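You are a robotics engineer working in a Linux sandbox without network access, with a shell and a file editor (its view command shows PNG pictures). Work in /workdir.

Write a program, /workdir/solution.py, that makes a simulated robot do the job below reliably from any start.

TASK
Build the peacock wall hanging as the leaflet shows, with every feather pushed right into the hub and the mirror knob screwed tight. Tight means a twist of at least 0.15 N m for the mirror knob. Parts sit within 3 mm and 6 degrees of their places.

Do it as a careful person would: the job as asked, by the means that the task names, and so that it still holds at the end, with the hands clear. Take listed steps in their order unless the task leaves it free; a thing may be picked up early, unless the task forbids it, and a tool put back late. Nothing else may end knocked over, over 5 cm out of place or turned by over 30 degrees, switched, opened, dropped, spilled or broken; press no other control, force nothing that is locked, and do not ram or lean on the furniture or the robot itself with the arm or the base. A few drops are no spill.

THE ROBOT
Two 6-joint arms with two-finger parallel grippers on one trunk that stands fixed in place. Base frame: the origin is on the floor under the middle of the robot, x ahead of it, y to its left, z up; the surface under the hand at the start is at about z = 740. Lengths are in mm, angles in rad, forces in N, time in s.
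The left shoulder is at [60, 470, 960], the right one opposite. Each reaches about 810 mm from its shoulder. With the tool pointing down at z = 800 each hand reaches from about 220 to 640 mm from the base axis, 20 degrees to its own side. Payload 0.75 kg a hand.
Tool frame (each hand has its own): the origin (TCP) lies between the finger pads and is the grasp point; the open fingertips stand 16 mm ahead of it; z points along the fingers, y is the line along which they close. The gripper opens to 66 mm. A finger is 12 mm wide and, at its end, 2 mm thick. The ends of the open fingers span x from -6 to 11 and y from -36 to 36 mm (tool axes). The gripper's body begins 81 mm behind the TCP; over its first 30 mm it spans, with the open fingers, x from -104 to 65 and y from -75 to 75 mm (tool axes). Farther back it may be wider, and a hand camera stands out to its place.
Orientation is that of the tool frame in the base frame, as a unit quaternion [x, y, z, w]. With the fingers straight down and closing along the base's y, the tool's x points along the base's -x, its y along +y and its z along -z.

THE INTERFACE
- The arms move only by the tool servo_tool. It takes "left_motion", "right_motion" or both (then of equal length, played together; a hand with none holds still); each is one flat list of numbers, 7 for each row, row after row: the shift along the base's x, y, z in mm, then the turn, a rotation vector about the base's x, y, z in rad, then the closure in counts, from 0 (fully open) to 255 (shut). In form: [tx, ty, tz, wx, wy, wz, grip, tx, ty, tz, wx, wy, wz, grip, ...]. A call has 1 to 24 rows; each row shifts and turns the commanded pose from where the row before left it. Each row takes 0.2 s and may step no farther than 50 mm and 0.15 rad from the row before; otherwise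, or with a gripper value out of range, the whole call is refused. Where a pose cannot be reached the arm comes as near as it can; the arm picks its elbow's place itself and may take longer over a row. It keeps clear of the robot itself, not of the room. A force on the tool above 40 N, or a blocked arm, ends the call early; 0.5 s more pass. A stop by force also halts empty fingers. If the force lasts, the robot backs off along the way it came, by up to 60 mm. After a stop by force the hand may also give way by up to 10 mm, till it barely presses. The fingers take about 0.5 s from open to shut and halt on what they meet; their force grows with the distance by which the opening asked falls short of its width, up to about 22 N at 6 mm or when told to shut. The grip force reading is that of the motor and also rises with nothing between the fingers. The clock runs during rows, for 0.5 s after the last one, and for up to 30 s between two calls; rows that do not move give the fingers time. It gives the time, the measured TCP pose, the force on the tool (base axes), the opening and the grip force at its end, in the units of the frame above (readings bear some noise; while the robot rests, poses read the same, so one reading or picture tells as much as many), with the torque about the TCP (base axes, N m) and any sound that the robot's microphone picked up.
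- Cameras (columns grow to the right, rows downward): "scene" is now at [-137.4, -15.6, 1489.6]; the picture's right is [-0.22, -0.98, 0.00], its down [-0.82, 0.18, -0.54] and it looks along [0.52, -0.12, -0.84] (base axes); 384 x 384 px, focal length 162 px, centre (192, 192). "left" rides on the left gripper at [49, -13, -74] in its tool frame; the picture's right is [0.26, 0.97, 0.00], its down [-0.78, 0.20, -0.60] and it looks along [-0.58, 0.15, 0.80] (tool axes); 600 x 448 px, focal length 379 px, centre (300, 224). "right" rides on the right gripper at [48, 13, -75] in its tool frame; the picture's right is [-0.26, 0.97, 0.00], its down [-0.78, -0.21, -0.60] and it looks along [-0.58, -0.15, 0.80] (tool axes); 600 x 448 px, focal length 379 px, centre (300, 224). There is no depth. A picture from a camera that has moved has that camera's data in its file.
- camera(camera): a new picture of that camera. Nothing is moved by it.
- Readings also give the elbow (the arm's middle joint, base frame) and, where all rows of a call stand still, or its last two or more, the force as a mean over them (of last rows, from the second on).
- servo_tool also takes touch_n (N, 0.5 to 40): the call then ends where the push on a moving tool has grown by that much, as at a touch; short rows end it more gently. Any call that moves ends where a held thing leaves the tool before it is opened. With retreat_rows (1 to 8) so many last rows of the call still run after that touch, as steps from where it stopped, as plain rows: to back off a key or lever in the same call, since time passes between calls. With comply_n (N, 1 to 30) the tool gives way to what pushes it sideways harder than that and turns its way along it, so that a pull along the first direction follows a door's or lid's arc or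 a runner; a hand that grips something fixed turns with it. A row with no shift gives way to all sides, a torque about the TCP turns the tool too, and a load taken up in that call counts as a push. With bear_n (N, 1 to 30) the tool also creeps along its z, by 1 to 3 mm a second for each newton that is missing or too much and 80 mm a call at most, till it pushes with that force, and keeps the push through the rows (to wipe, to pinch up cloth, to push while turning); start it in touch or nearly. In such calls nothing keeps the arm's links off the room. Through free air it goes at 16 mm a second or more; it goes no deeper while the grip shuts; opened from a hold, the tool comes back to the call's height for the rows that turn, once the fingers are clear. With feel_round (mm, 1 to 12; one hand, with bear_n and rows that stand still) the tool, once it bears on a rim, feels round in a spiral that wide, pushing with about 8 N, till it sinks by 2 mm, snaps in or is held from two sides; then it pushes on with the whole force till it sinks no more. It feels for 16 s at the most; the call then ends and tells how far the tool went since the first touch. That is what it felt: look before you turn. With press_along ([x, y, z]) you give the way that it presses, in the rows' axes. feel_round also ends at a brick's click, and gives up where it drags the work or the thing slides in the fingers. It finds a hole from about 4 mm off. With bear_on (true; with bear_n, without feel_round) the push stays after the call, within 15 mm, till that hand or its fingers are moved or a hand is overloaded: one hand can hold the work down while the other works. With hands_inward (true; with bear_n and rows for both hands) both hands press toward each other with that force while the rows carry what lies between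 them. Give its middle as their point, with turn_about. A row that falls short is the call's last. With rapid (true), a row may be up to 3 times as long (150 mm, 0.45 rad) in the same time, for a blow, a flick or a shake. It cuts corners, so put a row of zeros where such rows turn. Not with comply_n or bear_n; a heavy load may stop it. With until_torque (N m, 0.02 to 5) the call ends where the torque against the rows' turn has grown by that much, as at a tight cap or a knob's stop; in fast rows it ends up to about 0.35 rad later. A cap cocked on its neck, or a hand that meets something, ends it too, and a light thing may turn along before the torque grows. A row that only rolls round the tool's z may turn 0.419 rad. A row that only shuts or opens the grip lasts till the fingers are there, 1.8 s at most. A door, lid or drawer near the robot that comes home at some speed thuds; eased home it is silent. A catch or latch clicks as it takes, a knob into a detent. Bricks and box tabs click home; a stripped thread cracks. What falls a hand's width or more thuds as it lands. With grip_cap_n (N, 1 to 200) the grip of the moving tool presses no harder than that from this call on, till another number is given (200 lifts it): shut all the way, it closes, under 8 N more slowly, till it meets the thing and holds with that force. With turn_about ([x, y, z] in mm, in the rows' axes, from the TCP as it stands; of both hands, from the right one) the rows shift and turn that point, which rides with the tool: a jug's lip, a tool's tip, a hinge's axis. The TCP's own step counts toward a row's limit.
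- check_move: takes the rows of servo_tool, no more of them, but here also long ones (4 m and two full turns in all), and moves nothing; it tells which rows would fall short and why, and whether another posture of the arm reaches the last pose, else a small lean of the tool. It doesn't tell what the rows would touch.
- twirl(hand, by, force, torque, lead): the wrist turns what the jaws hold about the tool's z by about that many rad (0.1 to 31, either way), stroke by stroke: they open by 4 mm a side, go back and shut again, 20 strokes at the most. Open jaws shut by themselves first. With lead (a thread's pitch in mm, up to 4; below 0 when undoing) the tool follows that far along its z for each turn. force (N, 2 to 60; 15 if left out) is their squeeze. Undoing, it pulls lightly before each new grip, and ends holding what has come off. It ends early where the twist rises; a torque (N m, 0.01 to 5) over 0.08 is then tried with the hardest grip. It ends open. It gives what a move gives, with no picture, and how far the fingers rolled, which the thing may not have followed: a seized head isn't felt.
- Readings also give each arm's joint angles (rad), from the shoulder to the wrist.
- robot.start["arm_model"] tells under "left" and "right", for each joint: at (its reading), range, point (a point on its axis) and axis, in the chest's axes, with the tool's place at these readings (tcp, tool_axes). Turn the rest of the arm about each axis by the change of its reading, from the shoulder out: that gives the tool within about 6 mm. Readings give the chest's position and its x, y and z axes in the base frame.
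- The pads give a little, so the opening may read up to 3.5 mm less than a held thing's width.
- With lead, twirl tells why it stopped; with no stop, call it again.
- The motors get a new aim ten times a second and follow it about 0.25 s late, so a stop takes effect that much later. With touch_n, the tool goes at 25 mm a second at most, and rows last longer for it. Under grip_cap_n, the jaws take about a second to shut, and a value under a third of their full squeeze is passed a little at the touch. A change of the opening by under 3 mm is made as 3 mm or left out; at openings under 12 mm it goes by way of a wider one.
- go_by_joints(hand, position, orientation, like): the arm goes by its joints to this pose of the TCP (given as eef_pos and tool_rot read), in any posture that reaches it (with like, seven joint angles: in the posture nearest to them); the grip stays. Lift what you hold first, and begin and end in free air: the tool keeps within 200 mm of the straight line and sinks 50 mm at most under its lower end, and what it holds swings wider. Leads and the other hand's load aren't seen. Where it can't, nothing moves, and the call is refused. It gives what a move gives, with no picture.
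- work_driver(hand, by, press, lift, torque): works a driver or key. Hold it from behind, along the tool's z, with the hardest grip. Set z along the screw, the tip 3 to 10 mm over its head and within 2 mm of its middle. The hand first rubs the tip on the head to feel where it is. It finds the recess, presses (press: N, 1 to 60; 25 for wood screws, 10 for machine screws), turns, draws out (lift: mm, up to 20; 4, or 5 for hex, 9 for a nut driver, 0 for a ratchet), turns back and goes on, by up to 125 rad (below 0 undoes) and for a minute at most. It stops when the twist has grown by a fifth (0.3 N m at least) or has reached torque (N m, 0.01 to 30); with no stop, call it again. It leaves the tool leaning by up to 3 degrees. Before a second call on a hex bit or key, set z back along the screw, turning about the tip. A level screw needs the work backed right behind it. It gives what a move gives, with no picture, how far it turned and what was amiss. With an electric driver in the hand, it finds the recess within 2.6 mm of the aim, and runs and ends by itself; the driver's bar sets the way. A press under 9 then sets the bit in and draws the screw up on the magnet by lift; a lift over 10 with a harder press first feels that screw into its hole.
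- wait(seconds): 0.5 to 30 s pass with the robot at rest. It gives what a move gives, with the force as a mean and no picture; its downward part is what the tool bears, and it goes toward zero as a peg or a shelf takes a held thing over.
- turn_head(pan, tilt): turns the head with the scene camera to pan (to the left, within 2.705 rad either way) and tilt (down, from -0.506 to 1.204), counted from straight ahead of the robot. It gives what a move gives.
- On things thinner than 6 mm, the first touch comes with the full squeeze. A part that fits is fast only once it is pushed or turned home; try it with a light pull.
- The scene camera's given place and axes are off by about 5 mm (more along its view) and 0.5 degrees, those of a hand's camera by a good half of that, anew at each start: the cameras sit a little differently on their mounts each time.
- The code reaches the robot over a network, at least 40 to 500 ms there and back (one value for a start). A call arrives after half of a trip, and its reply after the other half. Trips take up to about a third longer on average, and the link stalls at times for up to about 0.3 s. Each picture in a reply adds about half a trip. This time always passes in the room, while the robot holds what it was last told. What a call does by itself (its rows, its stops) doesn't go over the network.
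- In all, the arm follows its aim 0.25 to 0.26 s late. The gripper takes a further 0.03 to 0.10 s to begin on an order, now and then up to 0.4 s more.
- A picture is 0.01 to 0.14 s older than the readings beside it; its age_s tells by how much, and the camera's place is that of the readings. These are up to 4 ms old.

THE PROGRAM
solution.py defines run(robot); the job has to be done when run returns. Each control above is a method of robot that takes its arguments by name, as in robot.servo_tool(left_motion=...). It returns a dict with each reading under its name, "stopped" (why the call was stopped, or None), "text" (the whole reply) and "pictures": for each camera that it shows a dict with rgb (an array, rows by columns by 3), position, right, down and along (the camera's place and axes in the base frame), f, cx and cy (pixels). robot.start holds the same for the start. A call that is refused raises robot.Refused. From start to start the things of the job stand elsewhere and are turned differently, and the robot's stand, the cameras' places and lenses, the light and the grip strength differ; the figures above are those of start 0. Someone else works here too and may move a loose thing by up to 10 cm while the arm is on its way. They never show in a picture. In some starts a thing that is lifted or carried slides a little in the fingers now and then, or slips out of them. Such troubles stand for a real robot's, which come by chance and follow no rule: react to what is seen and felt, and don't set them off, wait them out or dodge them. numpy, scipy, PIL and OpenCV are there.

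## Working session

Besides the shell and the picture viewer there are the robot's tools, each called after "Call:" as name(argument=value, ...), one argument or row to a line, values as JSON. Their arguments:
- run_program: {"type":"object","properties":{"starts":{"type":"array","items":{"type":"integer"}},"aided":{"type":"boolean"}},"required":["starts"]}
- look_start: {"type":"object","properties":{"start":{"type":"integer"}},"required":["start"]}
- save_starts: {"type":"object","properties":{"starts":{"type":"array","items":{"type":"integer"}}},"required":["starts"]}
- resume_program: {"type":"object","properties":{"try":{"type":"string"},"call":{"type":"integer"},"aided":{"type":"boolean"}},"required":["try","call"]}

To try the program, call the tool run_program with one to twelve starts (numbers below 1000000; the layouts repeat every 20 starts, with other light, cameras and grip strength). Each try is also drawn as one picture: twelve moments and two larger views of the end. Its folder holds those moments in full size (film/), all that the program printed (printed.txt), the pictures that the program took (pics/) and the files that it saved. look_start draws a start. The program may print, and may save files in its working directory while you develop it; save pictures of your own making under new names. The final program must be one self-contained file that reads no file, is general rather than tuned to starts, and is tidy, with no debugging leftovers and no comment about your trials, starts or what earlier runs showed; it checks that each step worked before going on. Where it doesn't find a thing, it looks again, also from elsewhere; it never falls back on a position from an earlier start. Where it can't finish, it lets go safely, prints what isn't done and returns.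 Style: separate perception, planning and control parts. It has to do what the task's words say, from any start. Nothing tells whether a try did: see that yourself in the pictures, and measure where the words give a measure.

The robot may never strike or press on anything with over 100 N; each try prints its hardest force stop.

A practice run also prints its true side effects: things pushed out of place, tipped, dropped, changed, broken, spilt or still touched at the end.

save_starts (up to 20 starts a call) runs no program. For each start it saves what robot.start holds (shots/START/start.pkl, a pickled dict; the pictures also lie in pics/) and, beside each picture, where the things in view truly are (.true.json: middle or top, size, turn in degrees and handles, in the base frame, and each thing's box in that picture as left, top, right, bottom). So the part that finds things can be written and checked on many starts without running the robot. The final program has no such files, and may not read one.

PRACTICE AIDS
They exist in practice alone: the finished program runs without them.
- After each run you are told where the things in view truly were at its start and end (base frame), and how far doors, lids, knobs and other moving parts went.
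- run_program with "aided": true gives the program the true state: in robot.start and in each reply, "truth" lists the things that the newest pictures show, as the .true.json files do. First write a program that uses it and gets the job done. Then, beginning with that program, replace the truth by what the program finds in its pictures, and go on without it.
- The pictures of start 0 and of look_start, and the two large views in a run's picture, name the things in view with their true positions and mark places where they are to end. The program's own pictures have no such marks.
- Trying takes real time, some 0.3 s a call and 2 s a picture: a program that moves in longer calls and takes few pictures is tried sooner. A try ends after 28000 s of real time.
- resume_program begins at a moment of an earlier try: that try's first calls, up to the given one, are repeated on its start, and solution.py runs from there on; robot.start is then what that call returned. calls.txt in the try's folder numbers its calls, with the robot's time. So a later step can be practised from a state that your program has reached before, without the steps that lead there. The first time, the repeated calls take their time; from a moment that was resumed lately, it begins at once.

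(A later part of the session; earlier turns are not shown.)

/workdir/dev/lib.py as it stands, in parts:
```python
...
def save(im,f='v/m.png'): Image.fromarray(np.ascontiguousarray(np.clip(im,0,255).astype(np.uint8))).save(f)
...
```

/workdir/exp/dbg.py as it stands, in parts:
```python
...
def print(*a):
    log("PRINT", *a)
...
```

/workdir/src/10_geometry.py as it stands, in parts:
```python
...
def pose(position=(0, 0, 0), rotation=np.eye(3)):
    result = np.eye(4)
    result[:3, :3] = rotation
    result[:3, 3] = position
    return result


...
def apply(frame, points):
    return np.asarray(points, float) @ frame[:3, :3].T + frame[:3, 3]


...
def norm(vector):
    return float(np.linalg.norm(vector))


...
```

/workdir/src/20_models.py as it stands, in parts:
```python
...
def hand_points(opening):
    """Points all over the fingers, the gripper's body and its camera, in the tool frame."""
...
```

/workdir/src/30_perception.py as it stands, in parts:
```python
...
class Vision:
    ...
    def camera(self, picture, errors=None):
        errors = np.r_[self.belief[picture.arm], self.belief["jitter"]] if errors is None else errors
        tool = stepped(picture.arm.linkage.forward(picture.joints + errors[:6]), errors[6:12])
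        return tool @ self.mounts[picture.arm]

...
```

```bash
cd /workdir && cp solution.py /tmp/final_045.py && cat > solution.py <<'E'
def run(robot):
    print(robot.start["text"][:1500])
    for c in ("left", "right"):
        r = robot.camera(camera=c)
        print([(t["name"], t.get("centre"), t.get("yaw"), {k: v for k, v in t.items() if k not in ("name", "centre", "yaw", "box", "size")}) for t in r.get("truth", []) if "knob" in t["name"] or "board" in t["name"]])
E
```

```text
(no output)
```

Call:
resume_program(
  try="045_start3332",
  call=609,
  aided=true,
)

```text
start 3332: the program ran to its end; ended at 1150 s after 2 calls; force stops 1, the hardest at 40 N; side effects: pc board is still touched; pc knob is still touched; picture: runs/046_start3332/film.png
truly, at the start (base frame, mm): peacock board middle [510.0, -46.0, 766.0], turned -169.0 degrees; long feather middle [364.0, 259.0, 750.0], turned -86.0 degrees; short feather middle [410.0, -251.0, 750.0], turned 164.0 degrees; long feather middle [422.0, 263.0, 750.0], turned -86.0 degrees; short feather middle [395.0, -316.0, 750.0], turned 158.0 degrees; long feather middle [480.0, 267.0, 750.0], turned -86.0 degrees; short feather middle [405.0, -385.0, 750.0], turned -5.0 degrees; long feather middle [537.0, 271.0, 750.0], turned -86.0 degrees; short feather middle [401.0, -440.0, 750.0], turned -5.0 degrees; long feather middle [736.0, 340.0, 745.0], turned -136.0 degrees; peacock wing middle [477.0, -317.0, 750.0], turned -4.0 degrees; peacock wing middle [602.0, -361.0, 750.0], turned -171.0 degrees; peacock body middle [578.0, -439.0, 750.0], turned -95.0 degrees; long feather tray middle [480.0, 267.0, 746.0], turned -86.0 degrees; peacock piece tray middle [508.0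, -366.0, 746.0], turned -95.0 degrees
truly, at the end (base frame, mm): peacock board middle [393.0, -84.0, 766.0], turned -165.0 degrees; long feather middle [305.0, -77.0, 755.0], turned -153.0 degrees; short feather middle [376.0, -106.0, 755.0], turned -94.0 degrees; long feather middle [468.0, -36.0, 755.0], turned 2.0 degrees; long feather middle [453.0, -93.0, 755.0], turned -37.0 degrees; short feather middle [336.0, -86.0, 755.0], turned -133.0 degrees; long feather middle [345.0, -119.0, 755.0], turned -115.0 degrees; short feather middle [420.0, -97.0, 755.0], turned -57.0 degrees; long feather middle [404.0, -125.0, 755.0], turned -75.0 degrees; peacock wing middle [408.0, -16.0, 770.0], turned -165.0 degrees; peacock wing middle [347.0, -32.0, 770.0], turned -166.0 degrees; peacock body middle [384.0, -54.0, 780.0], turned -165.0 degrees; mirror knob middle [380.0, -33.0, 808.0], turned 150.0 degrees; peacock piece tray middle [508.0, -365.0, 746.0], turned -95.0 degrees; long feather tray middle [480.0, 267.0, 746.0], turned -86.0 degrees; peacock leaflet middle [810.0, -56.0, 873.0], turned -89.0 degrees
time: 1149.7
left_eef_pos: [382.0, -26.0, 821.7]
left_tool_rot: [-0.088, 0.996, -0.017, -0.021]
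left_ft_force: [9.5, -13.6, -1.4]
left_wrist_torque: [0.08, -0.02, -0.09]
left_gripper_width: 25.8
left_gripper_force: 32.9
left_joint angles: [0.977, 1.066, 0.0, 0.609, 0.054, 1.457, 1.147]
left_elbow: [222.9, 228.1, 1053.1]
right_eef_pos: [366.5, -178.8, 761.0]
right_tool_rot: [0.641, 0.69, 0.238, -0.238]
right_ft_force: [0.9, 0.6, -0.1]
right_wrist_torque: [-0.02, -0.04, -0.05]
right_gripper_width: 0.0
right_gripper_force: 0.1
right_joint angles: [0.487, 0.569, 0.0, 2.086, 1.367, 0.623, 0.768]
right_elbow: [247.0, -371.0, 1181.0]
left joints allow a turn about the tool's z of: [4.189, -1.92]
chest position: [0.0, 0.2, 959.9]
chest axes: [[1.0, 0.0, 0.0], [0.0, 1.0, 0.0], [0.0, 0.0, 1.0]]
head pan, tilt: [-0.002, 0.909]
stops so far: 1, the hardest at 40 N
[('peacock board', [393.0, -84.0, 766.0], -165.0, {'tilt': 0, 'foot_top_z': [740.0, 793.0]}), ('mirror knob', [380.0, -33.0, 808.0], 150.0, {'tilt': 3, 'foot_top_z': [801.0, 816.0]})]
[('peacock board', [393.0, -84.0, 766.0], -165.0, {'tilt': 0, 'foot_top_z': [740.0, 793.0]}), ('mirror knob', [380.0, -33.0, 808.0], 150.0, {'tilt': 3, 'foot_top_z': [801.0, 816.0]})]
```

```bash
cd /workdir && cp /tmp/final_045.py solution.py && sed -n 815,840p runs/041_start65/log.txt | cut -c1-200; sed -n 445,453p runs/041_start65/calls.txt; grep -n "def hand_points" -A28 src/20_models.py; grep -n "KNOB\|STUD" src/20_models.py
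```

```text
 433/139     route 0 inf 24
 434/139     route 0 inf 24
 437/140     tray 50 52 [439.8 -258.9 739.2 | 0.0 0.0 -4.3]
 437/140       fit knob 0.83 63 76 [408.3 -322.3 742.4 | -0.0 0.0 -0.0]
 437/140     observe [('knob', [409.0, -322.0, 758.0], 11)]
 439/141     follow knob 59 79
 441/141   down [-0.5 0.2 0.3 | -0.0 -0.1 0.0] 45
 442/141   grip 25.2 27
 444/142     in hand 52 61 [0.5 -0.3 -1.7 | 0.1 -1.8 -0.0] 25.2
 444/142     route 828.0 500 24
 444/142     carry [777, 777, 777, 777, 777, 777, 777, 777, 777, 777, 777, 777, 777, 784, 784, 784, 784, 789, 796, 803, 811, 818, 820, 822, 824, 827, 827, 827, 827, 827, 827, 827, 827]
 447/143     in hand 52 61 [0.1 0.0 0.1 | -0.1 1.1 -0.0] 25.2
 447/143     follow board 177 256
 447/143   sight [-1.3 -1.0 22.0 | -0.2 -1.0 0.5] board moved [0.2 0.3 -0.0 | 0.0 0.0 -0.1]
 449/144     in hand 54 61 [0.1 0.0 -0.3 | 0.1 -0.4 0.0] 25.2
 449/144     follow board 183 269
 449/144   sight [-0.4 -1.1 13.3 | -0.1 0.7 0.1] board moved [-0.2 0.2 0.0 | 0.0 0.0 0.0]
 450/144 STOP stopped in row 5 (right hand): the force on the tool passed its limit at 40 N (the readings are from after the stop); the commanded pose is now the measured one
 450/144 PRINT Setback: stopped in row 5 (right hand): the force on the tool passed its limit at 40 N (the readings are from after the stop); the commanded pose is now the measured one
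 456/145     follow board 368 507
 456/145     check knob 10 78 84
 456/145     route 0 inf 24
 458/145     route 0 inf 24
 460/146     follow board 377 556
 460/146     check knob 11 84 84
 460/146     route 0 inf 24
445 757.3 s servo_tool
446 759.5 s servo_tool
447 759.5 s camera
448 761.0 s servo_tool
449 761.1 s camera
450 762.9 s servo_tool
451 763.6 s servo_tool
452 765.0 s servo_tool
453 766.9 s servo_tool
324:def hand_points(opening):
325-    """Points all over the fingers, the gripper's body and its camera, in the tool frame."""
326-    points = [(x, y, z) for x in np.linspace(-104, 75, 6) for y in np.linspace(-75, 75, 5) for z in (-81, -150)]
327-    points += [(60, y, -70) for y in (-30, 0, 30)]
328-    for side in (1, -1):
329-        for length in (0, 3, 6, 9, 14, 20, 30, 45, 62, 80):
330-            corners = finger_corners(opening, side, length)[4:]
331-            points += [*corners, *(corners + np.roll(corners, 1, 0)) / 2]
332-    return np.array(points)
333-
334-
335-@cache
336-def closing_points(opening, width):
337-    """Points all over the way that the fingers' ends take as they shut on something of a width."""
338-    points = np.vstack([hand_points(gap) for gap in range(opening, width - 1, -3)])
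339-    return points[points[:, 2] > 0]
340-
341-
342-FINGERTIP = np.array([3.3, 0.0, 15.7])
343-SHAPES = {shape.name: shape for shape in (
344-    board_shape(), tray_shape(), leaflet_shape(), stand_shape(),
345-    feather_shape("short feather", **SHORT_FEATHER), feather_shape("long feather", **LONG_FEATHER),
346-    wing_shape("right wing", 1), wing_shape("left wing", -1), body_shape(), knob_shape())}
347-
348-
349-class Seat:
350-    """Where a part belongs, in the board's frame. A part without pins slides in along its -x.
351-
352-    gates are the distances from home at which the part meets the slot's mouth or a pin's top.
28:KNOB_RADIUS = 13.5
29:KNOB_HEIGHT = 14.0
30:STUD = np.array([0.0, -12.0])
31:STUD_TOP = 43.0
231:    for pin in (STUD, DOWEL):
244:    shape.add_solid(ellipse((0, 0), KNOB_RADIUS), 0, KNOB_HEIGHT)
245:    shape.add_oval((0, 0), 13.2, 13.2, KNOB_HEIGHT, "gold", "grey", count=36, wall=KNOB_HEIGHT)
246:    shape.add_oval((0, 0), 8.85, 8.85, KNOB_HEIGHT, "mirror", "gold", count=48)
274:    pins = [(STUD, STUD_TOP), (DOWEL, DOWEL_TOP)]
401:    "the body": [Seat("body", flat(0, 0, HUB_HEIGHT + PART_THICKNESS), [STUD, DOWEL], [STUD_TOP, DOWEL_TOP])],
402:    "the mirror knob": [Seat("knob", flat(*STUD, HUB_HEIGHT + 2 * PART_THICKNESS), [(0, 0)], [STUD_TOP])]}
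404:KNOB_SEAT = SEATS[-1]
```

View /workdir/runs/046_start3332/film.png

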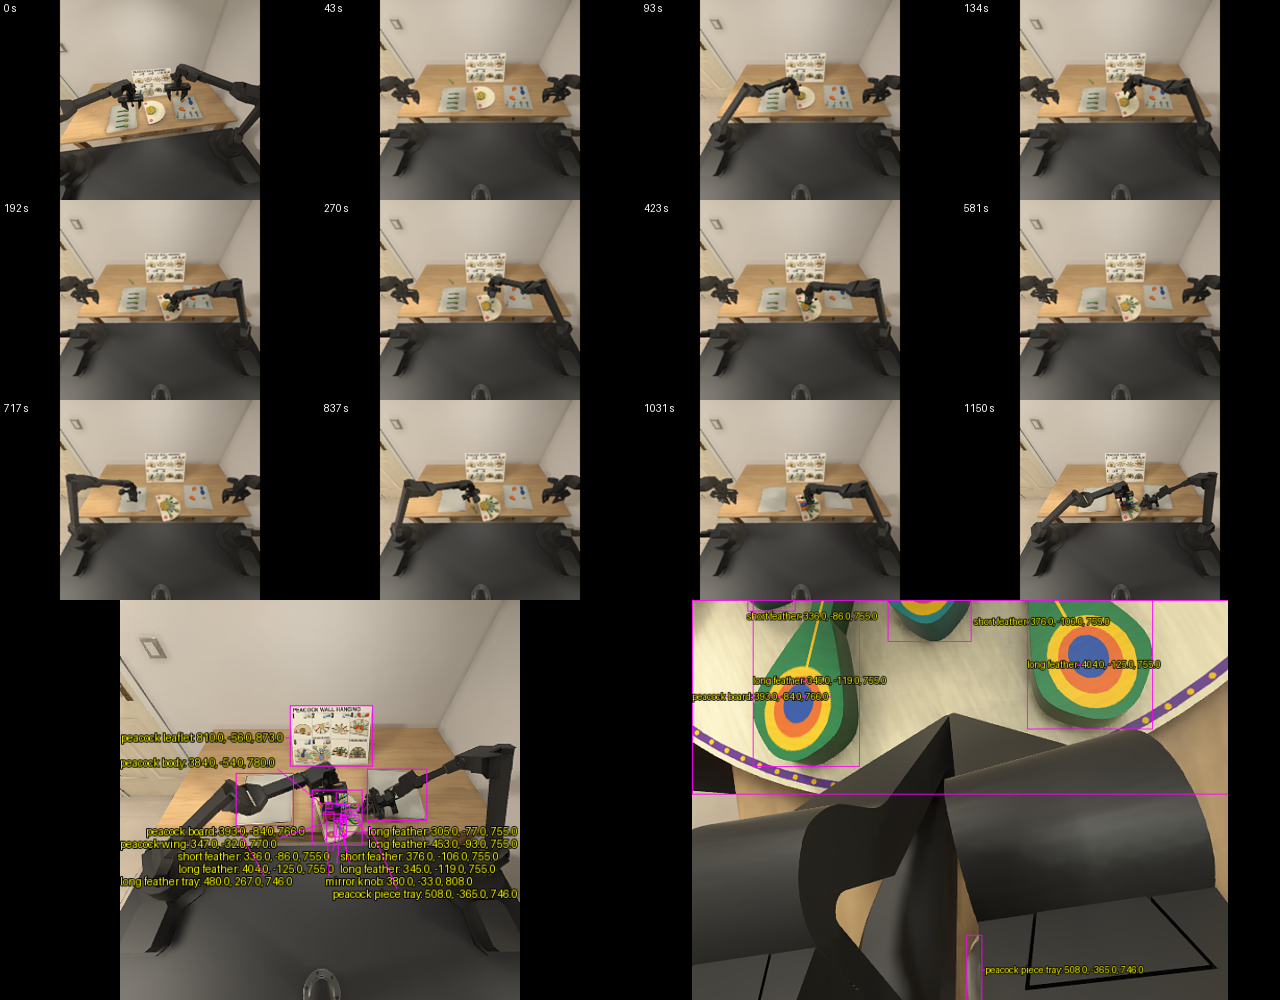

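```bash
cd /workdir && cat > solution.py <<'E'
def run(robot):
    t = robot.start["text"].split("\n")
    print("\n".join(l for l in t if not any(w in l for w in ("chest", "elbow", "head"))))
    for c in ("left",):
        r = robot.camera(camera=c)
        print([(t["name"], t.get("centre"), t.get("yaw"), {k: v for k, v in t.items() if k not in ("name", "centre", "yaw", "box", "size")}) for t in r.get("truth", []) if "knob" in t["name"] or "board" in t["name"]])
    robot.camera(camera="right"); robot.camera(camera="scene")
E
```

```text
(no output)
```

Call:
resume_program(
  try="045_start3332",
  call=607,
  aided=true,
)

```text
start 3332: the program ran to its end; ended at 1148 s after 3 calls; force stops 0; side effects: pc board is still touched; pc knob is still touched; picture: runs/047_start3332/film.png
truly, at the start (base frame, mm): peacock board middle [510.0, -46.0, 766.0], turned -169.0 degrees; long feather middle [364.0, 259.0, 750.0], turned -86.0 degrees; short feather middle [410.0, -251.0, 750.0], turned 164.0 degrees; long feather middle [422.0, 263.0, 750.0], turned -86.0 degrees; short feather middle [395.0, -316.0, 750.0], turned 158.0 degrees; long feather middle [480.0, 267.0, 750.0], turned -86.0 degrees; short feather middle [405.0, -385.0, 750.0], turned -5.0 degrees; long feather middle [537.0, 271.0, 750.0], turned -86.0 degrees; short feather middle [401.0, -440.0, 750.0], turned -5.0 degrees; long feather middle [736.0, 340.0, 745.0], turned -136.0 degrees; peacock wing middle [477.0, -317.0, 750.0], turned -4.0 degrees; peacock wing middle [602.0, -361.0, 750.0], turned -171.0 degrees; peacock body middle [578.0, -439.0, 750.0], turned -95.0 degrees; long feather tray middle [480.0, 267.0, 746.0], turned -86.0 degrees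; peacock piece tray middle [508.0, -366.0, 746.0], turned -95.0 degrees
truly, at the end (base frame, mm): peacock board middle [392.0, -82.0, 766.0], turned -164.0 degrees; long feather middle [304.0, -76.0, 755.0], turned -154.0 degrees; short feather middle [375.0, -104.0, 755.0], turned -93.0 degrees; short feather middle [442.0, -56.0, 755.0], turned -16.0 degrees; long feather middle [450.0, -88.0, 755.0], turned -35.0 degrees; short feather middle [336.0, -85.0, 755.0], turned -133.0 degrees; long feather middle [345.0, -117.0, 755.0], turned -114.0 degrees; short feather middle [418.0, -91.0, 755.0], turned -54.0 degrees; long feather middle [404.0, -121.0, 755.0], turned -74.0 degrees; peacock wing middle [406.0, -14.0, 770.0], turned -164.0 degrees; peacock wing middle [346.0, -31.0, 770.0], turned -165.0 degrees; peacock body middle [383.0, -54.0, 780.0], turned -164.0 degrees; mirror knob middle [379.0, -31.0, 806.0], turned 173.0 degrees; peacock piece tray middle [508.0, -365.0, 746.0], turned -95.0 degrees; long feather tray middle [480.0, 267.0, 746.0], turned -86.0 degrees; peacock leaflet middle [810.0, -56.0, 873.0], turned -89.0 degrees
time: 1147.1
left_eef_pos: [381.4, -24.7, 819.8]
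left_tool_rot: [-0.265, 0.964, -0.005, -0.028]
left_ft_force: [2.8, -3.8, 1.4]
left_wrist_torque: [0.04, 0.08, 0.05]
left_gripper_width: 25.6
left_gripper_force: 32.9
left_joint angles: [0.976, 1.084, 0.0, 0.585, 0.056, 1.482, 1.506]
right_eef_pos: [364.8, -178.5, 760.8]
right_tool_rot: [0.638, 0.693, 0.236, -0.238]
right_ft_force: [-6.6, -5.2, 24.1]
right_wrist_torque: [0.11, 0.11, 0.05]
right_gripper_width: 0.0
right_gripper_force: 26.1
right_joint angles: [0.489, 0.567, 0.0, 2.087, 1.363, 0.623, 0.768]
left joints allow a turn about the tool's z of: [4.538, -1.571]
[('peacock board', [392.0, -82.0, 766.0], -164.0, {'tilt': 0, 'foot_top_z': [740.0, 793.0]}), ('mirror knob', [379.0, -31.0, 806.0], 173.0, {'tilt': 1, 'foot_top_z': [798.0, 813.0]})]
```

Call:
resume_program(
  try="045_start3332",
  call=608,
  aided=true,
)

```text
start 3332: the program ran to its end; ended at 1150 s after 3 calls; force stops 1, the hardest at 40 N; side effects: pc board is still touched; pc knob is still touched; picture: runs/048_start3332/film.png
truly, at the start (base frame, mm): peacock board middle [510.0, -46.0, 766.0], turned -169.0 degrees; long feather middle [364.0, 259.0, 750.0], turned -86.0 degrees; short feather middle [410.0, -251.0, 750.0], turned 164.0 degrees; long feather middle [422.0, 263.0, 750.0], turned -86.0 degrees; short feather middle [395.0, -316.0, 750.0], turned 158.0 degrees; long feather middle [480.0, 267.0, 750.0], turned -86.0 degrees; short feather middle [405.0, -385.0, 750.0], turned -5.0 degrees; long feather middle [537.0, 271.0, 750.0], turned -86.0 degrees; short feather middle [401.0, -440.0, 750.0], turned -5.0 degrees; long feather middle [736.0, 340.0, 745.0], turned -136.0 degrees; peacock wing middle [477.0, -317.0, 750.0], turned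 -4.0 degrees; peacock wing middle [602.0, -361.0, 750.0], turned -171.0 degrees; peacock body middle [578.0, -439.0, 750.0], turned -95.0 degrees; long feather tray middle [480.0, 267.0, 746.0], turned -86.0 degrees; peacock piece tray middle [508.0, -366.0, 746.0], turned -95.0 degrees
truly, at the end (base frame, mm): peacock board middle [393.0, -84.0, 766.0], turned -165.0 degrees; long feather middle [305.0, -77.0, 755.0], turned -153.0 degrees; short feather middle [376.0, -106.0, 755.0], turned -94.0 degrees; long feather middle [468.0, -36.0, 755.0], turned 2.0 degrees; short feather middle [336.0, -86.0, 755.0], turned -133.0 degrees; long feather middle [345.0, -119.0, 755.0], turned -115.0 degrees; short feather middle [420.0, -97.0, 755.0], turned -57.0 degrees; long feather middle [404.0, -125.0, 755.0], turned -75.0 degrees; peacock wing middle [408.0, -16.0, 770.0], turned -165.0 degrees; peacock wing middle [347.0, -32.0, 770.0], turned -166.0 degrees; peacock body middle [384.0, -54.0, 780.0], turned -165.0 degrees; mirror knob middle [379.0, -29.0, 799.0], turned 150.0 degrees; peacock piece tray middle [508.0, -365.0, 746.0], turned -95.0 degrees; long feather tray middle [480.0, 267.0, 746.0], turned -86.0 degrees; peacock leaflet middle [810.0, -56.0, 873.0], turned -89.0 degrees
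time: 1148.8
left_eef_pos: [380.5, -22.6, 813.1]
left_tool_rot: [-0.088, 0.996, -0.006, -0.026]
left_ft_force: [-1.9, 3.6, -0.2]
left_wrist_torque: [-0.03, -0.08, -0.11]
left_gripper_width: 25.8
left_gripper_force: 32.9
left_joint angles: [0.977, 1.082, 0.0, 0.607, 0.051, 1.468, 1.145]
right_eef_pos: [366.7, -178.7, 761.0]
right_tool_rot: [0.641, 0.69, 0.238, -0.238]
right_ft_force: [1.8, 1.0, 0.0]
right_wrist_torque: [-0.05, -0.05, -0.11]
right_gripper_width: 0.0
right_gripper_force: 0.1
right_joint angles: [0.487, 0.569, 0.0, 2.086, 1.37, 0.623, 0.768]
left joints allow a turn about the tool's z of: [4.189, -1.92]
stops so far: 1, the hardest at 40 N
stopped in row 5 (right hand): the force on the tool passed its limit at 40 N (the readings are from after the stop); the commanded pose is now the measured one
[('peacock board', [393.0, -84.0, 766.0], -165.0, {'tilt': 0, 'foot_top_z': [740.0, 793.0]}), ('mirror knob', [379.0, -29.0, 799.0], 150.0, {'tilt': 1, 'foot_top_z': [791.0, 806.0]})]
```

```bash
cd /workdir && cp /tmp/final_045.py solution.py && python3 - <<'E'
import sys; sys.path.insert(0,'.')
from solution import *
np.set_printoptions(precision=2,suppress=True)
def P(p,q): return pose(p,Rotation.from_quat(q).as_matrix())
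for L,R in ((P([381.4,-24.7,819.8],[-0.265,0.964,-0.005,-0.028]),P([364.8,-178.5,760.8],[0.638,0.693,0.236,-0.238])),
            (P([380.5,-22.6,813.1],[-0.088,0.996,-0.006,-0.026]),P([366.7,-178.7,761.0],[0.641,0.69,0.238,-0.238]))):
    print(L,R,sep='\n')
    a,b=apply(L,hand_points(26)),apply(R,hand_points(0))
    d=np.linalg.norm(a[:,None]-b,axis=2); i,j=np.unravel_index(d.argmin(),d.shape)
    print(d.min(),hand_points(26)[i],hand_points(0)[j],a[i],b[j])
E
ls runs/047_start3332/pics | tail; python3 - <<'E'
from PIL import Image
import glob
f=sorted(glob.glob('/workdir/runs/047_start3332/pics/*.png'))
print(f[-6:])
E
```

```text
[[ -0.86  -0.51  -0.05 381.4 ]
 [ -0.51   0.86  -0.02 -24.7 ]
 [  0.06   0.01  -1.   819.8 ]
 [  0.     0.     0.     1.  ]]
[[  -0.07    1.     -0.03  364.8 ]
 [   0.77    0.07    0.63 -178.5 ]
 [   0.63    0.02   -0.78  760.8 ]
 [   0.      0.      0.      1.  ]]
57.18253725903646 [ 75. -75. -81.] [ 75.   0. -81.] [ 359.53 -125.47  904.53] [ 361.71 -171.7   870.94]
[[ -0.98  -0.18  -0.05 380.5 ]
 [ -0.17   0.98  -0.02 -22.6 ]
 [  0.05  -0.01  -1.   813.1 ]
 [  0.     0.     0.     1.  ]]
[[  -0.07    1.     -0.02  366.7 ]
 [   0.77    0.07    0.63 -178.7 ]
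 [   0.63    0.02   -0.77  761.  ]
 [   0.      0.      0.      1.  ]]
72.186756285573 [ 75. -75. -81.] [ 75.  -37.5 -81. ] [ 324.03 -108.21  898.5 ] [ 326.29 -174.62  870.28]
668_left.json
668_left.png
669_right.json
669_right.png
670_scene.json
670_scene.png
['/workdir/runs/047_start3332/pics/668_left.png', '/workdir/runs/047_start3332/pics/669_right.png', '/workdir/runs/047_start3332/pics/670_scene.png']
```

```bash
cd /workdir && python3 - <<'E'
from PIL import Image
d='/workdir/runs/047_start3332/pics/'
a=Image.open(d+'668_left.png'); b=Image.open(d+'669_right.png'); s=Image.open(d+'670_scene.png').crop((140,130,300,230)).resize((1200,750),Image.LANCZOS)
m=Image.new('RGB',(1200,448+750)); m.paste(a,(0,0)); m.paste(b,(600,0)); m.paste(s,(0,448)); m.save('v/m.png')
E
```

```text
(no output)
```

View /workdir/v/m.png

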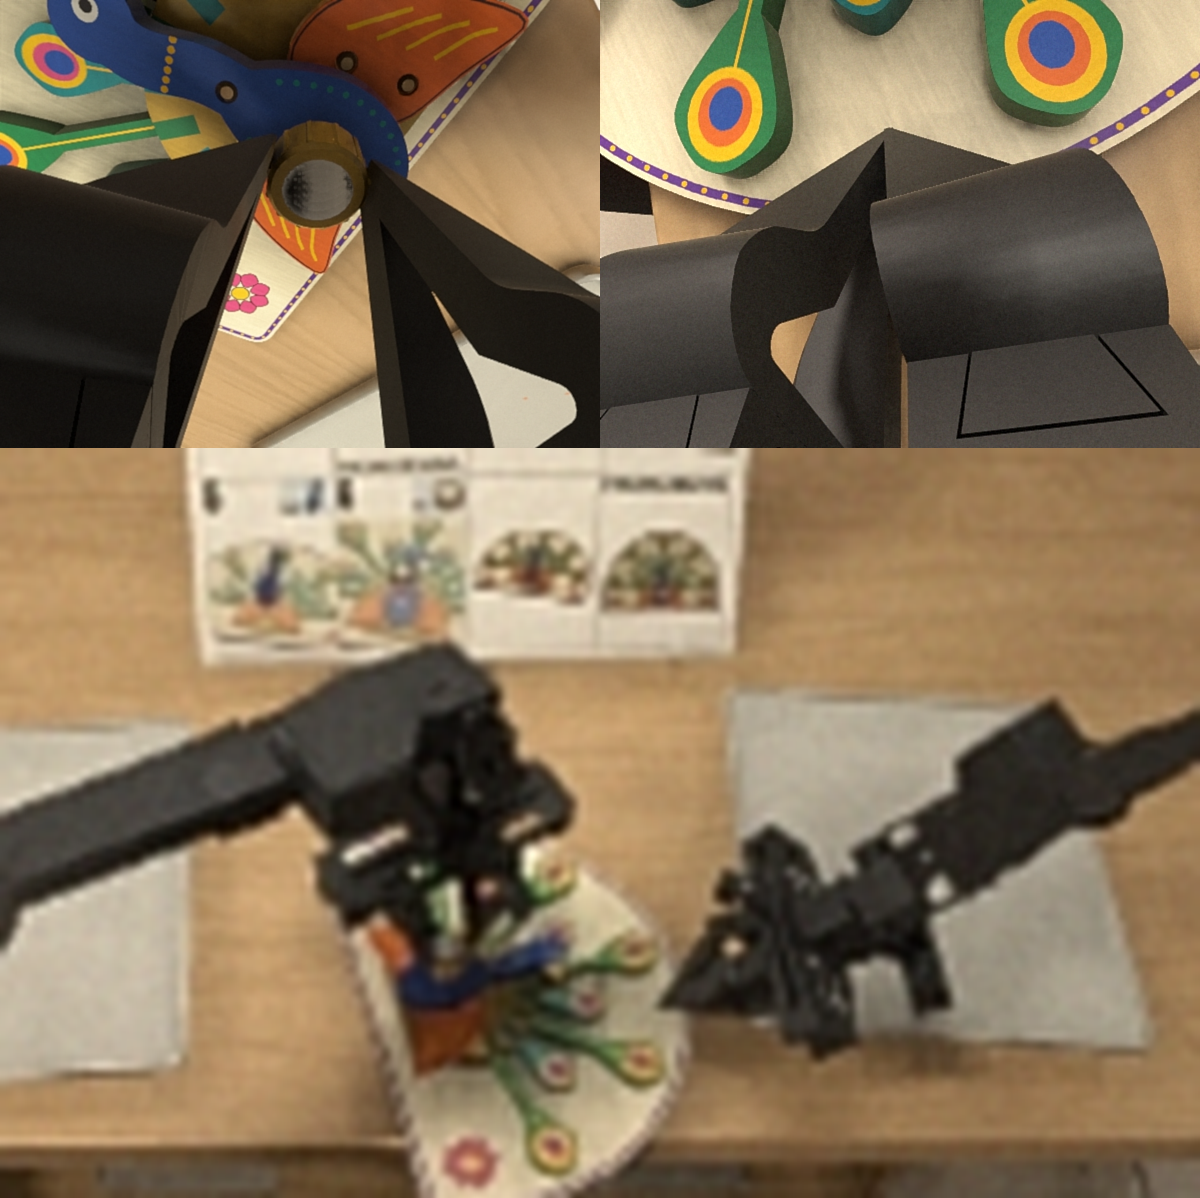

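```bash
cd /workdir && grep -H "holding" runs/04[0-3]*/log.txt | sed 's/runs\///; s/\/log.txt//' | cut -c1-170 | awk '{print}' | sed 's/  */ /g' | head -60
```

```text
040_start41: 545/173 holding [392.4 -104.0 764.4 | -88.9 -114.6 -32.4] [1.6 -0.5 0.1 | -0.1 0.1 -0.4] [-9.1, -8.1, 24.1]
040_start42: 596/191 holding [484.7 -95.3 762.8 | 40.1 -151.5 -62.7] [-0.6 -2.6 -1.0 | -0.0 0.6 0.5] [-14.2, -10.3, 24.7]
040_start44: 518/168 holding [380.9 78.4 764.6 | 96.3 -109.8 35.1] [-0.0 0.2 0.6 | 0.1 0.1 -0.2] [-8.3, 10.3, 25.4]
040_start46: 332/105 holding [742.6 439.7 764.8 | -0.1 150.0 0.0] [-1.0 -4.4 -2.0 | -0.1 0.1 -0.3] [0.4, 0.3, 8.1]
040_start46: 526/168 holding [364.3 -65.3 764.9 | -97.4 -109.1 -35.4] [0.5 -0.7 -1.6 | 0.2 0.1 0.0] [-8.6, -8.9, 23.1]
040_start47: 534/171 holding [409.8 -165.8 764.4 | -89.6 -114.2 -32.6] [1.9 -0.8 0.4 | 0.2 -0.2 0.1] [-6.8, -6.8, 23.2]
040_start48: 481/152 holding [354.4 -61.1 763.6 | -97.6 -108.9 -35.5] [-1.1 -0.5 0.3 | 0.2 0.2 0.7] [-9.6, -11.0, 22.7]
040_start49: 594/186 holding [395.2 -62.4 764.0 | -98.0 -108.6 -35.7] [-1.1 -0.1 -1.8 | 0.3 -0.1 0.4] [-8.9, -9.0, 22.4]
040_start50: 658/201 holding [394.6 -75.2 764.7 | -94.1 -111.3 -34.3] [-0.2 0.6 -0.1 | 0.3 0.4 0.7] [-6.2, -8.1, 22.3]
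040_start50: 867/211 holding [397.5 -69.0 764.6 | -92.0 -112.7 -33.5] [0.1 4.4 0.8 | 0.6 -0.4 0.8] [1.5, 0.5, 2.4]
040_start50: 896/216 holding [398.0 -67.7 764.6 | -92.9 -112.1 -33.8] [1.7 4.6 4.2 | 0.9 -0.7 0.5] [1.6, -0.6, 2.3]
040_start50: 926/221 holding [396.4 -66.9 764.7 | -96.8 -109.5 -35.2] [4.9 3.9 6.2 | 0.9 -1.3 0.2] [0.6, 0.5, 3.0]
040_start50: 948/224 holding [378.8 -59.4 764.7 | -103.9 -104.2 -37.8] [4.1 3.4 8.2 | 0.6 -1.8 -0.1] [2.0, 0.7, 1.6]
040_start53: 733/225 holding [428.5 -148.1 763.7 | -71.4 -124.1 -26.0] [0.6 -2.3 1.4 | 0.1 -0.1 -0.1] [-8.9, -6.8, 25.1]
040_start56: 791/237 holding [414.5 -91.2 763.5 | -95.9 -110.1 -34.9] [0.5 -0.9 0.5 | -0.3 -0.3 -0.0] [-8.7, -8.5, 23.0]
040_start59: 496/154 holding [593.1 -230.6 767.2 | 179.1 -18.4 -0.0] [-2.6 -1.5 1.6 | -0.3 0.7 -0.2] [-11.7, -5.0, 12.8]
040_start59: 597/191 holding [435.0 62.3 764.5 | 76.0 -121.9 27.7] [-1.5 2.4 -1.4 | -0.1 0.3 -0.5] [-6.7, 7.4, 23.6]
041_start50: 225/072 holding [307.0 -226.2 768.0 | 179.8 8.8 0.0] [-0.9 -1.7 -0.2 | -0.1 0.3 -0.1] [-1.9, -2.7, 19.0]
041_start50: 681/210 holding [372.6 -83.9 765.1 | -102.7 -105.2 -37.4] [-0.7 1.4 -0.3 | 0.4 -0.1 0.6] [-8.3, -7.4, 23.8]
041_start52: 610/194 holding [361.5 -107.7 763.1 | -107.3 -101.5 -39.1] [2.6 0.0 1.4 | 0.1 -0.5 -0.2] [-8.2, -8.9, 25.9]
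041_start60: 469/156 holding [390.8 35.8 764.4 | 94.5 -111.0 34.4] [0.2 1.2 0.7 | -0.0 0.3 -0.1] [-3.8, 7.5, 23.9]
041_start63: 439/147 holding [418.3 50.8 764.9 | 86.1 -116.3 31.3] [-0.7 -0.5 -0.2 | -0.3 0.1 -0.6] [-9.0, 9.4, 22.9]
041_start66: 563/171 holding [384.9 31.4 764.5 | -101.4 -106.2 -36.9] [0.3 1.8 1.6 | 0.3 0.1 0.0] [-5.7, -6.6, 21.4]
041_start67: 592/183 holding [429.2 -159.9 764.6 | -90.0 -114.0 -32.7] [0.1 -1.9 -0.4 | 0.1 -0.3 -0.6] [-9.9, -6.2, 23.2]
041_start71: 591/182 holding [313.9 -52.8 763.9 | -74.9 -122.4 -27.3] [1.6 -0.9 -0.1 | 0.1 -0.4 -0.1] [-4.9, -9.0, 22.6]
041_start75: 496/158 holding [349.9 -61.1 763.7 | -71.7 -124.0 -26.1] [0.0 -1.8 0.0 | -0.2 -0.0 0.4] [-7.9, -12.9, 25.0]
041_start76: 572/168 holding [475.4 -297.8 767.7 | 179.8 8.4 0.0] [-2.4 -1.0 -4.9 | -0.1 0.4 0.0] [2.4, 0.6, 2.7]
041_start76: 611/180 holding [411.6 -102.4 764.0 | -98.2 -108.5 -35.8] [0.7 -1.3 0.7 | -0.4 -0.1 0.1] [-8.4, -9.5, 23.5]
041_start78: 566/178 holding [334.3 -84.2 763.5 | -72.8 -123.4 -26.5] [-0.1 -0.8 0.7 | 0.3 0.8 -0.1] [-6.8, -10.2, 25.9]
041_start79: 488/148 holding [601.4 -228.5 767.5 | 153.2 -59.1 41.1] [-0.2 1.8 -1.6 | -0.3 -0.1 -0.1] [-1.5, 0.6, 5.5]
041_start79: 722/227 holding [369.1 -17.7 764.0 | 115.8 -94.1 42.2] [0.9 -1.5 2.0 | -0.3 0.0 0.1] [-6.2, 9.8, 24.0]
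042_start65: 515/015 holding [372.8 161.3 764.4 | 99.1 -107.9 36.1] [0.9 3.5 -0.0 | 0.1 -0.2 -0.0] [-7.3, 8.7, 28.7]
043_start55: 533/172 holding [359.0 -104.5 764.3 | -71.4 -124.1 -26.0] [1.2 -0.9 0.2 | 0.5 -0.0 0.1] [-7.1, -8.8, 24.6]
043_start58: 578/188 holding [374.4 -93.1 763.5 | -74.3 -122.7 -27.1] [0.2 0.5 1.3 | 0.2 0.3 0.4] [-7.0, -10.0, 25.9]
043_start80: 530/177 holding [404.1 38.1 763.8 | 96.8 -109.5 35.2] [0.1 0.3 0.5 | -0.3 0.1 -0.4] [-9.3, 9.6, 24.4]
043_start81: 518/168 holding [428.8 -160.3 763.6 | -83.8 -117.7 -30.5] [-0.6 -2.7 -0.6 | -0.2 0.0 0.0] [-10.5, -6.9, 21.7]
043_start82: 527/171 holding [488.4 -114.1 763.2 | 39.6 -151.7 -62.8] [-0.0 -1.6 -0.5 | 0.0 -0.1 -0.0] [-9.2, -6.9, 22.6]
043_start83: 598/193 holding [429.2 155.4 764.5 | 89.5 -114.3 32.6] [2.0 1.5 0.1 | -0.0 -0.2 0.4] [-8.8, 7.4, 22.0]
043_start84: 502/159 holding [377.4 92.2 765.6 | 94.5 -111.0 34.4] [0.7 -0.1 -1.8 | -0.2 -0.1 -0.0] [-5.4, 8.7, 22.6]
043_start91: 492/158 holding [336.2 -70.9 763.7 | -76.3 -121.7 -27.8] [0.2 0.5 0.2 | 0.6 -0.1 0.5] [-6.2, -8.3, 21.4]
043_start94: 499/161 holding [365.3 115.6 763.9 | 99.4 -107.6 36.2] [1.1 2.1 -0.6 | 0.1 -0.2 0.1] [-8.6, 8.6, 23.4]
043_start95: 465/150 holding [377.0 -93.1 763.4 | -70.6 -124.5 -25.7] [0.1 -1.6 -0.2 | -0.0 0.5 0.4] [-9.4, -10.1, 25.3]
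043_start97: 488/158 holding [354.7 -71.3 765.3 | -70.8 -124.4 -25.8] [-1.1 -0.5 -1.2 | 0.4 -0.1 0.3] [-4.0, -7.2, 21.3]
043_start98: 548/172 holding [387.0 -87.1 763.7 | -71.2 -124.2 -25.9] [-0.5 -1.8 1.6 | 0.2 -0.2 0.2] [-6.6, -11.6, 26.3]
```

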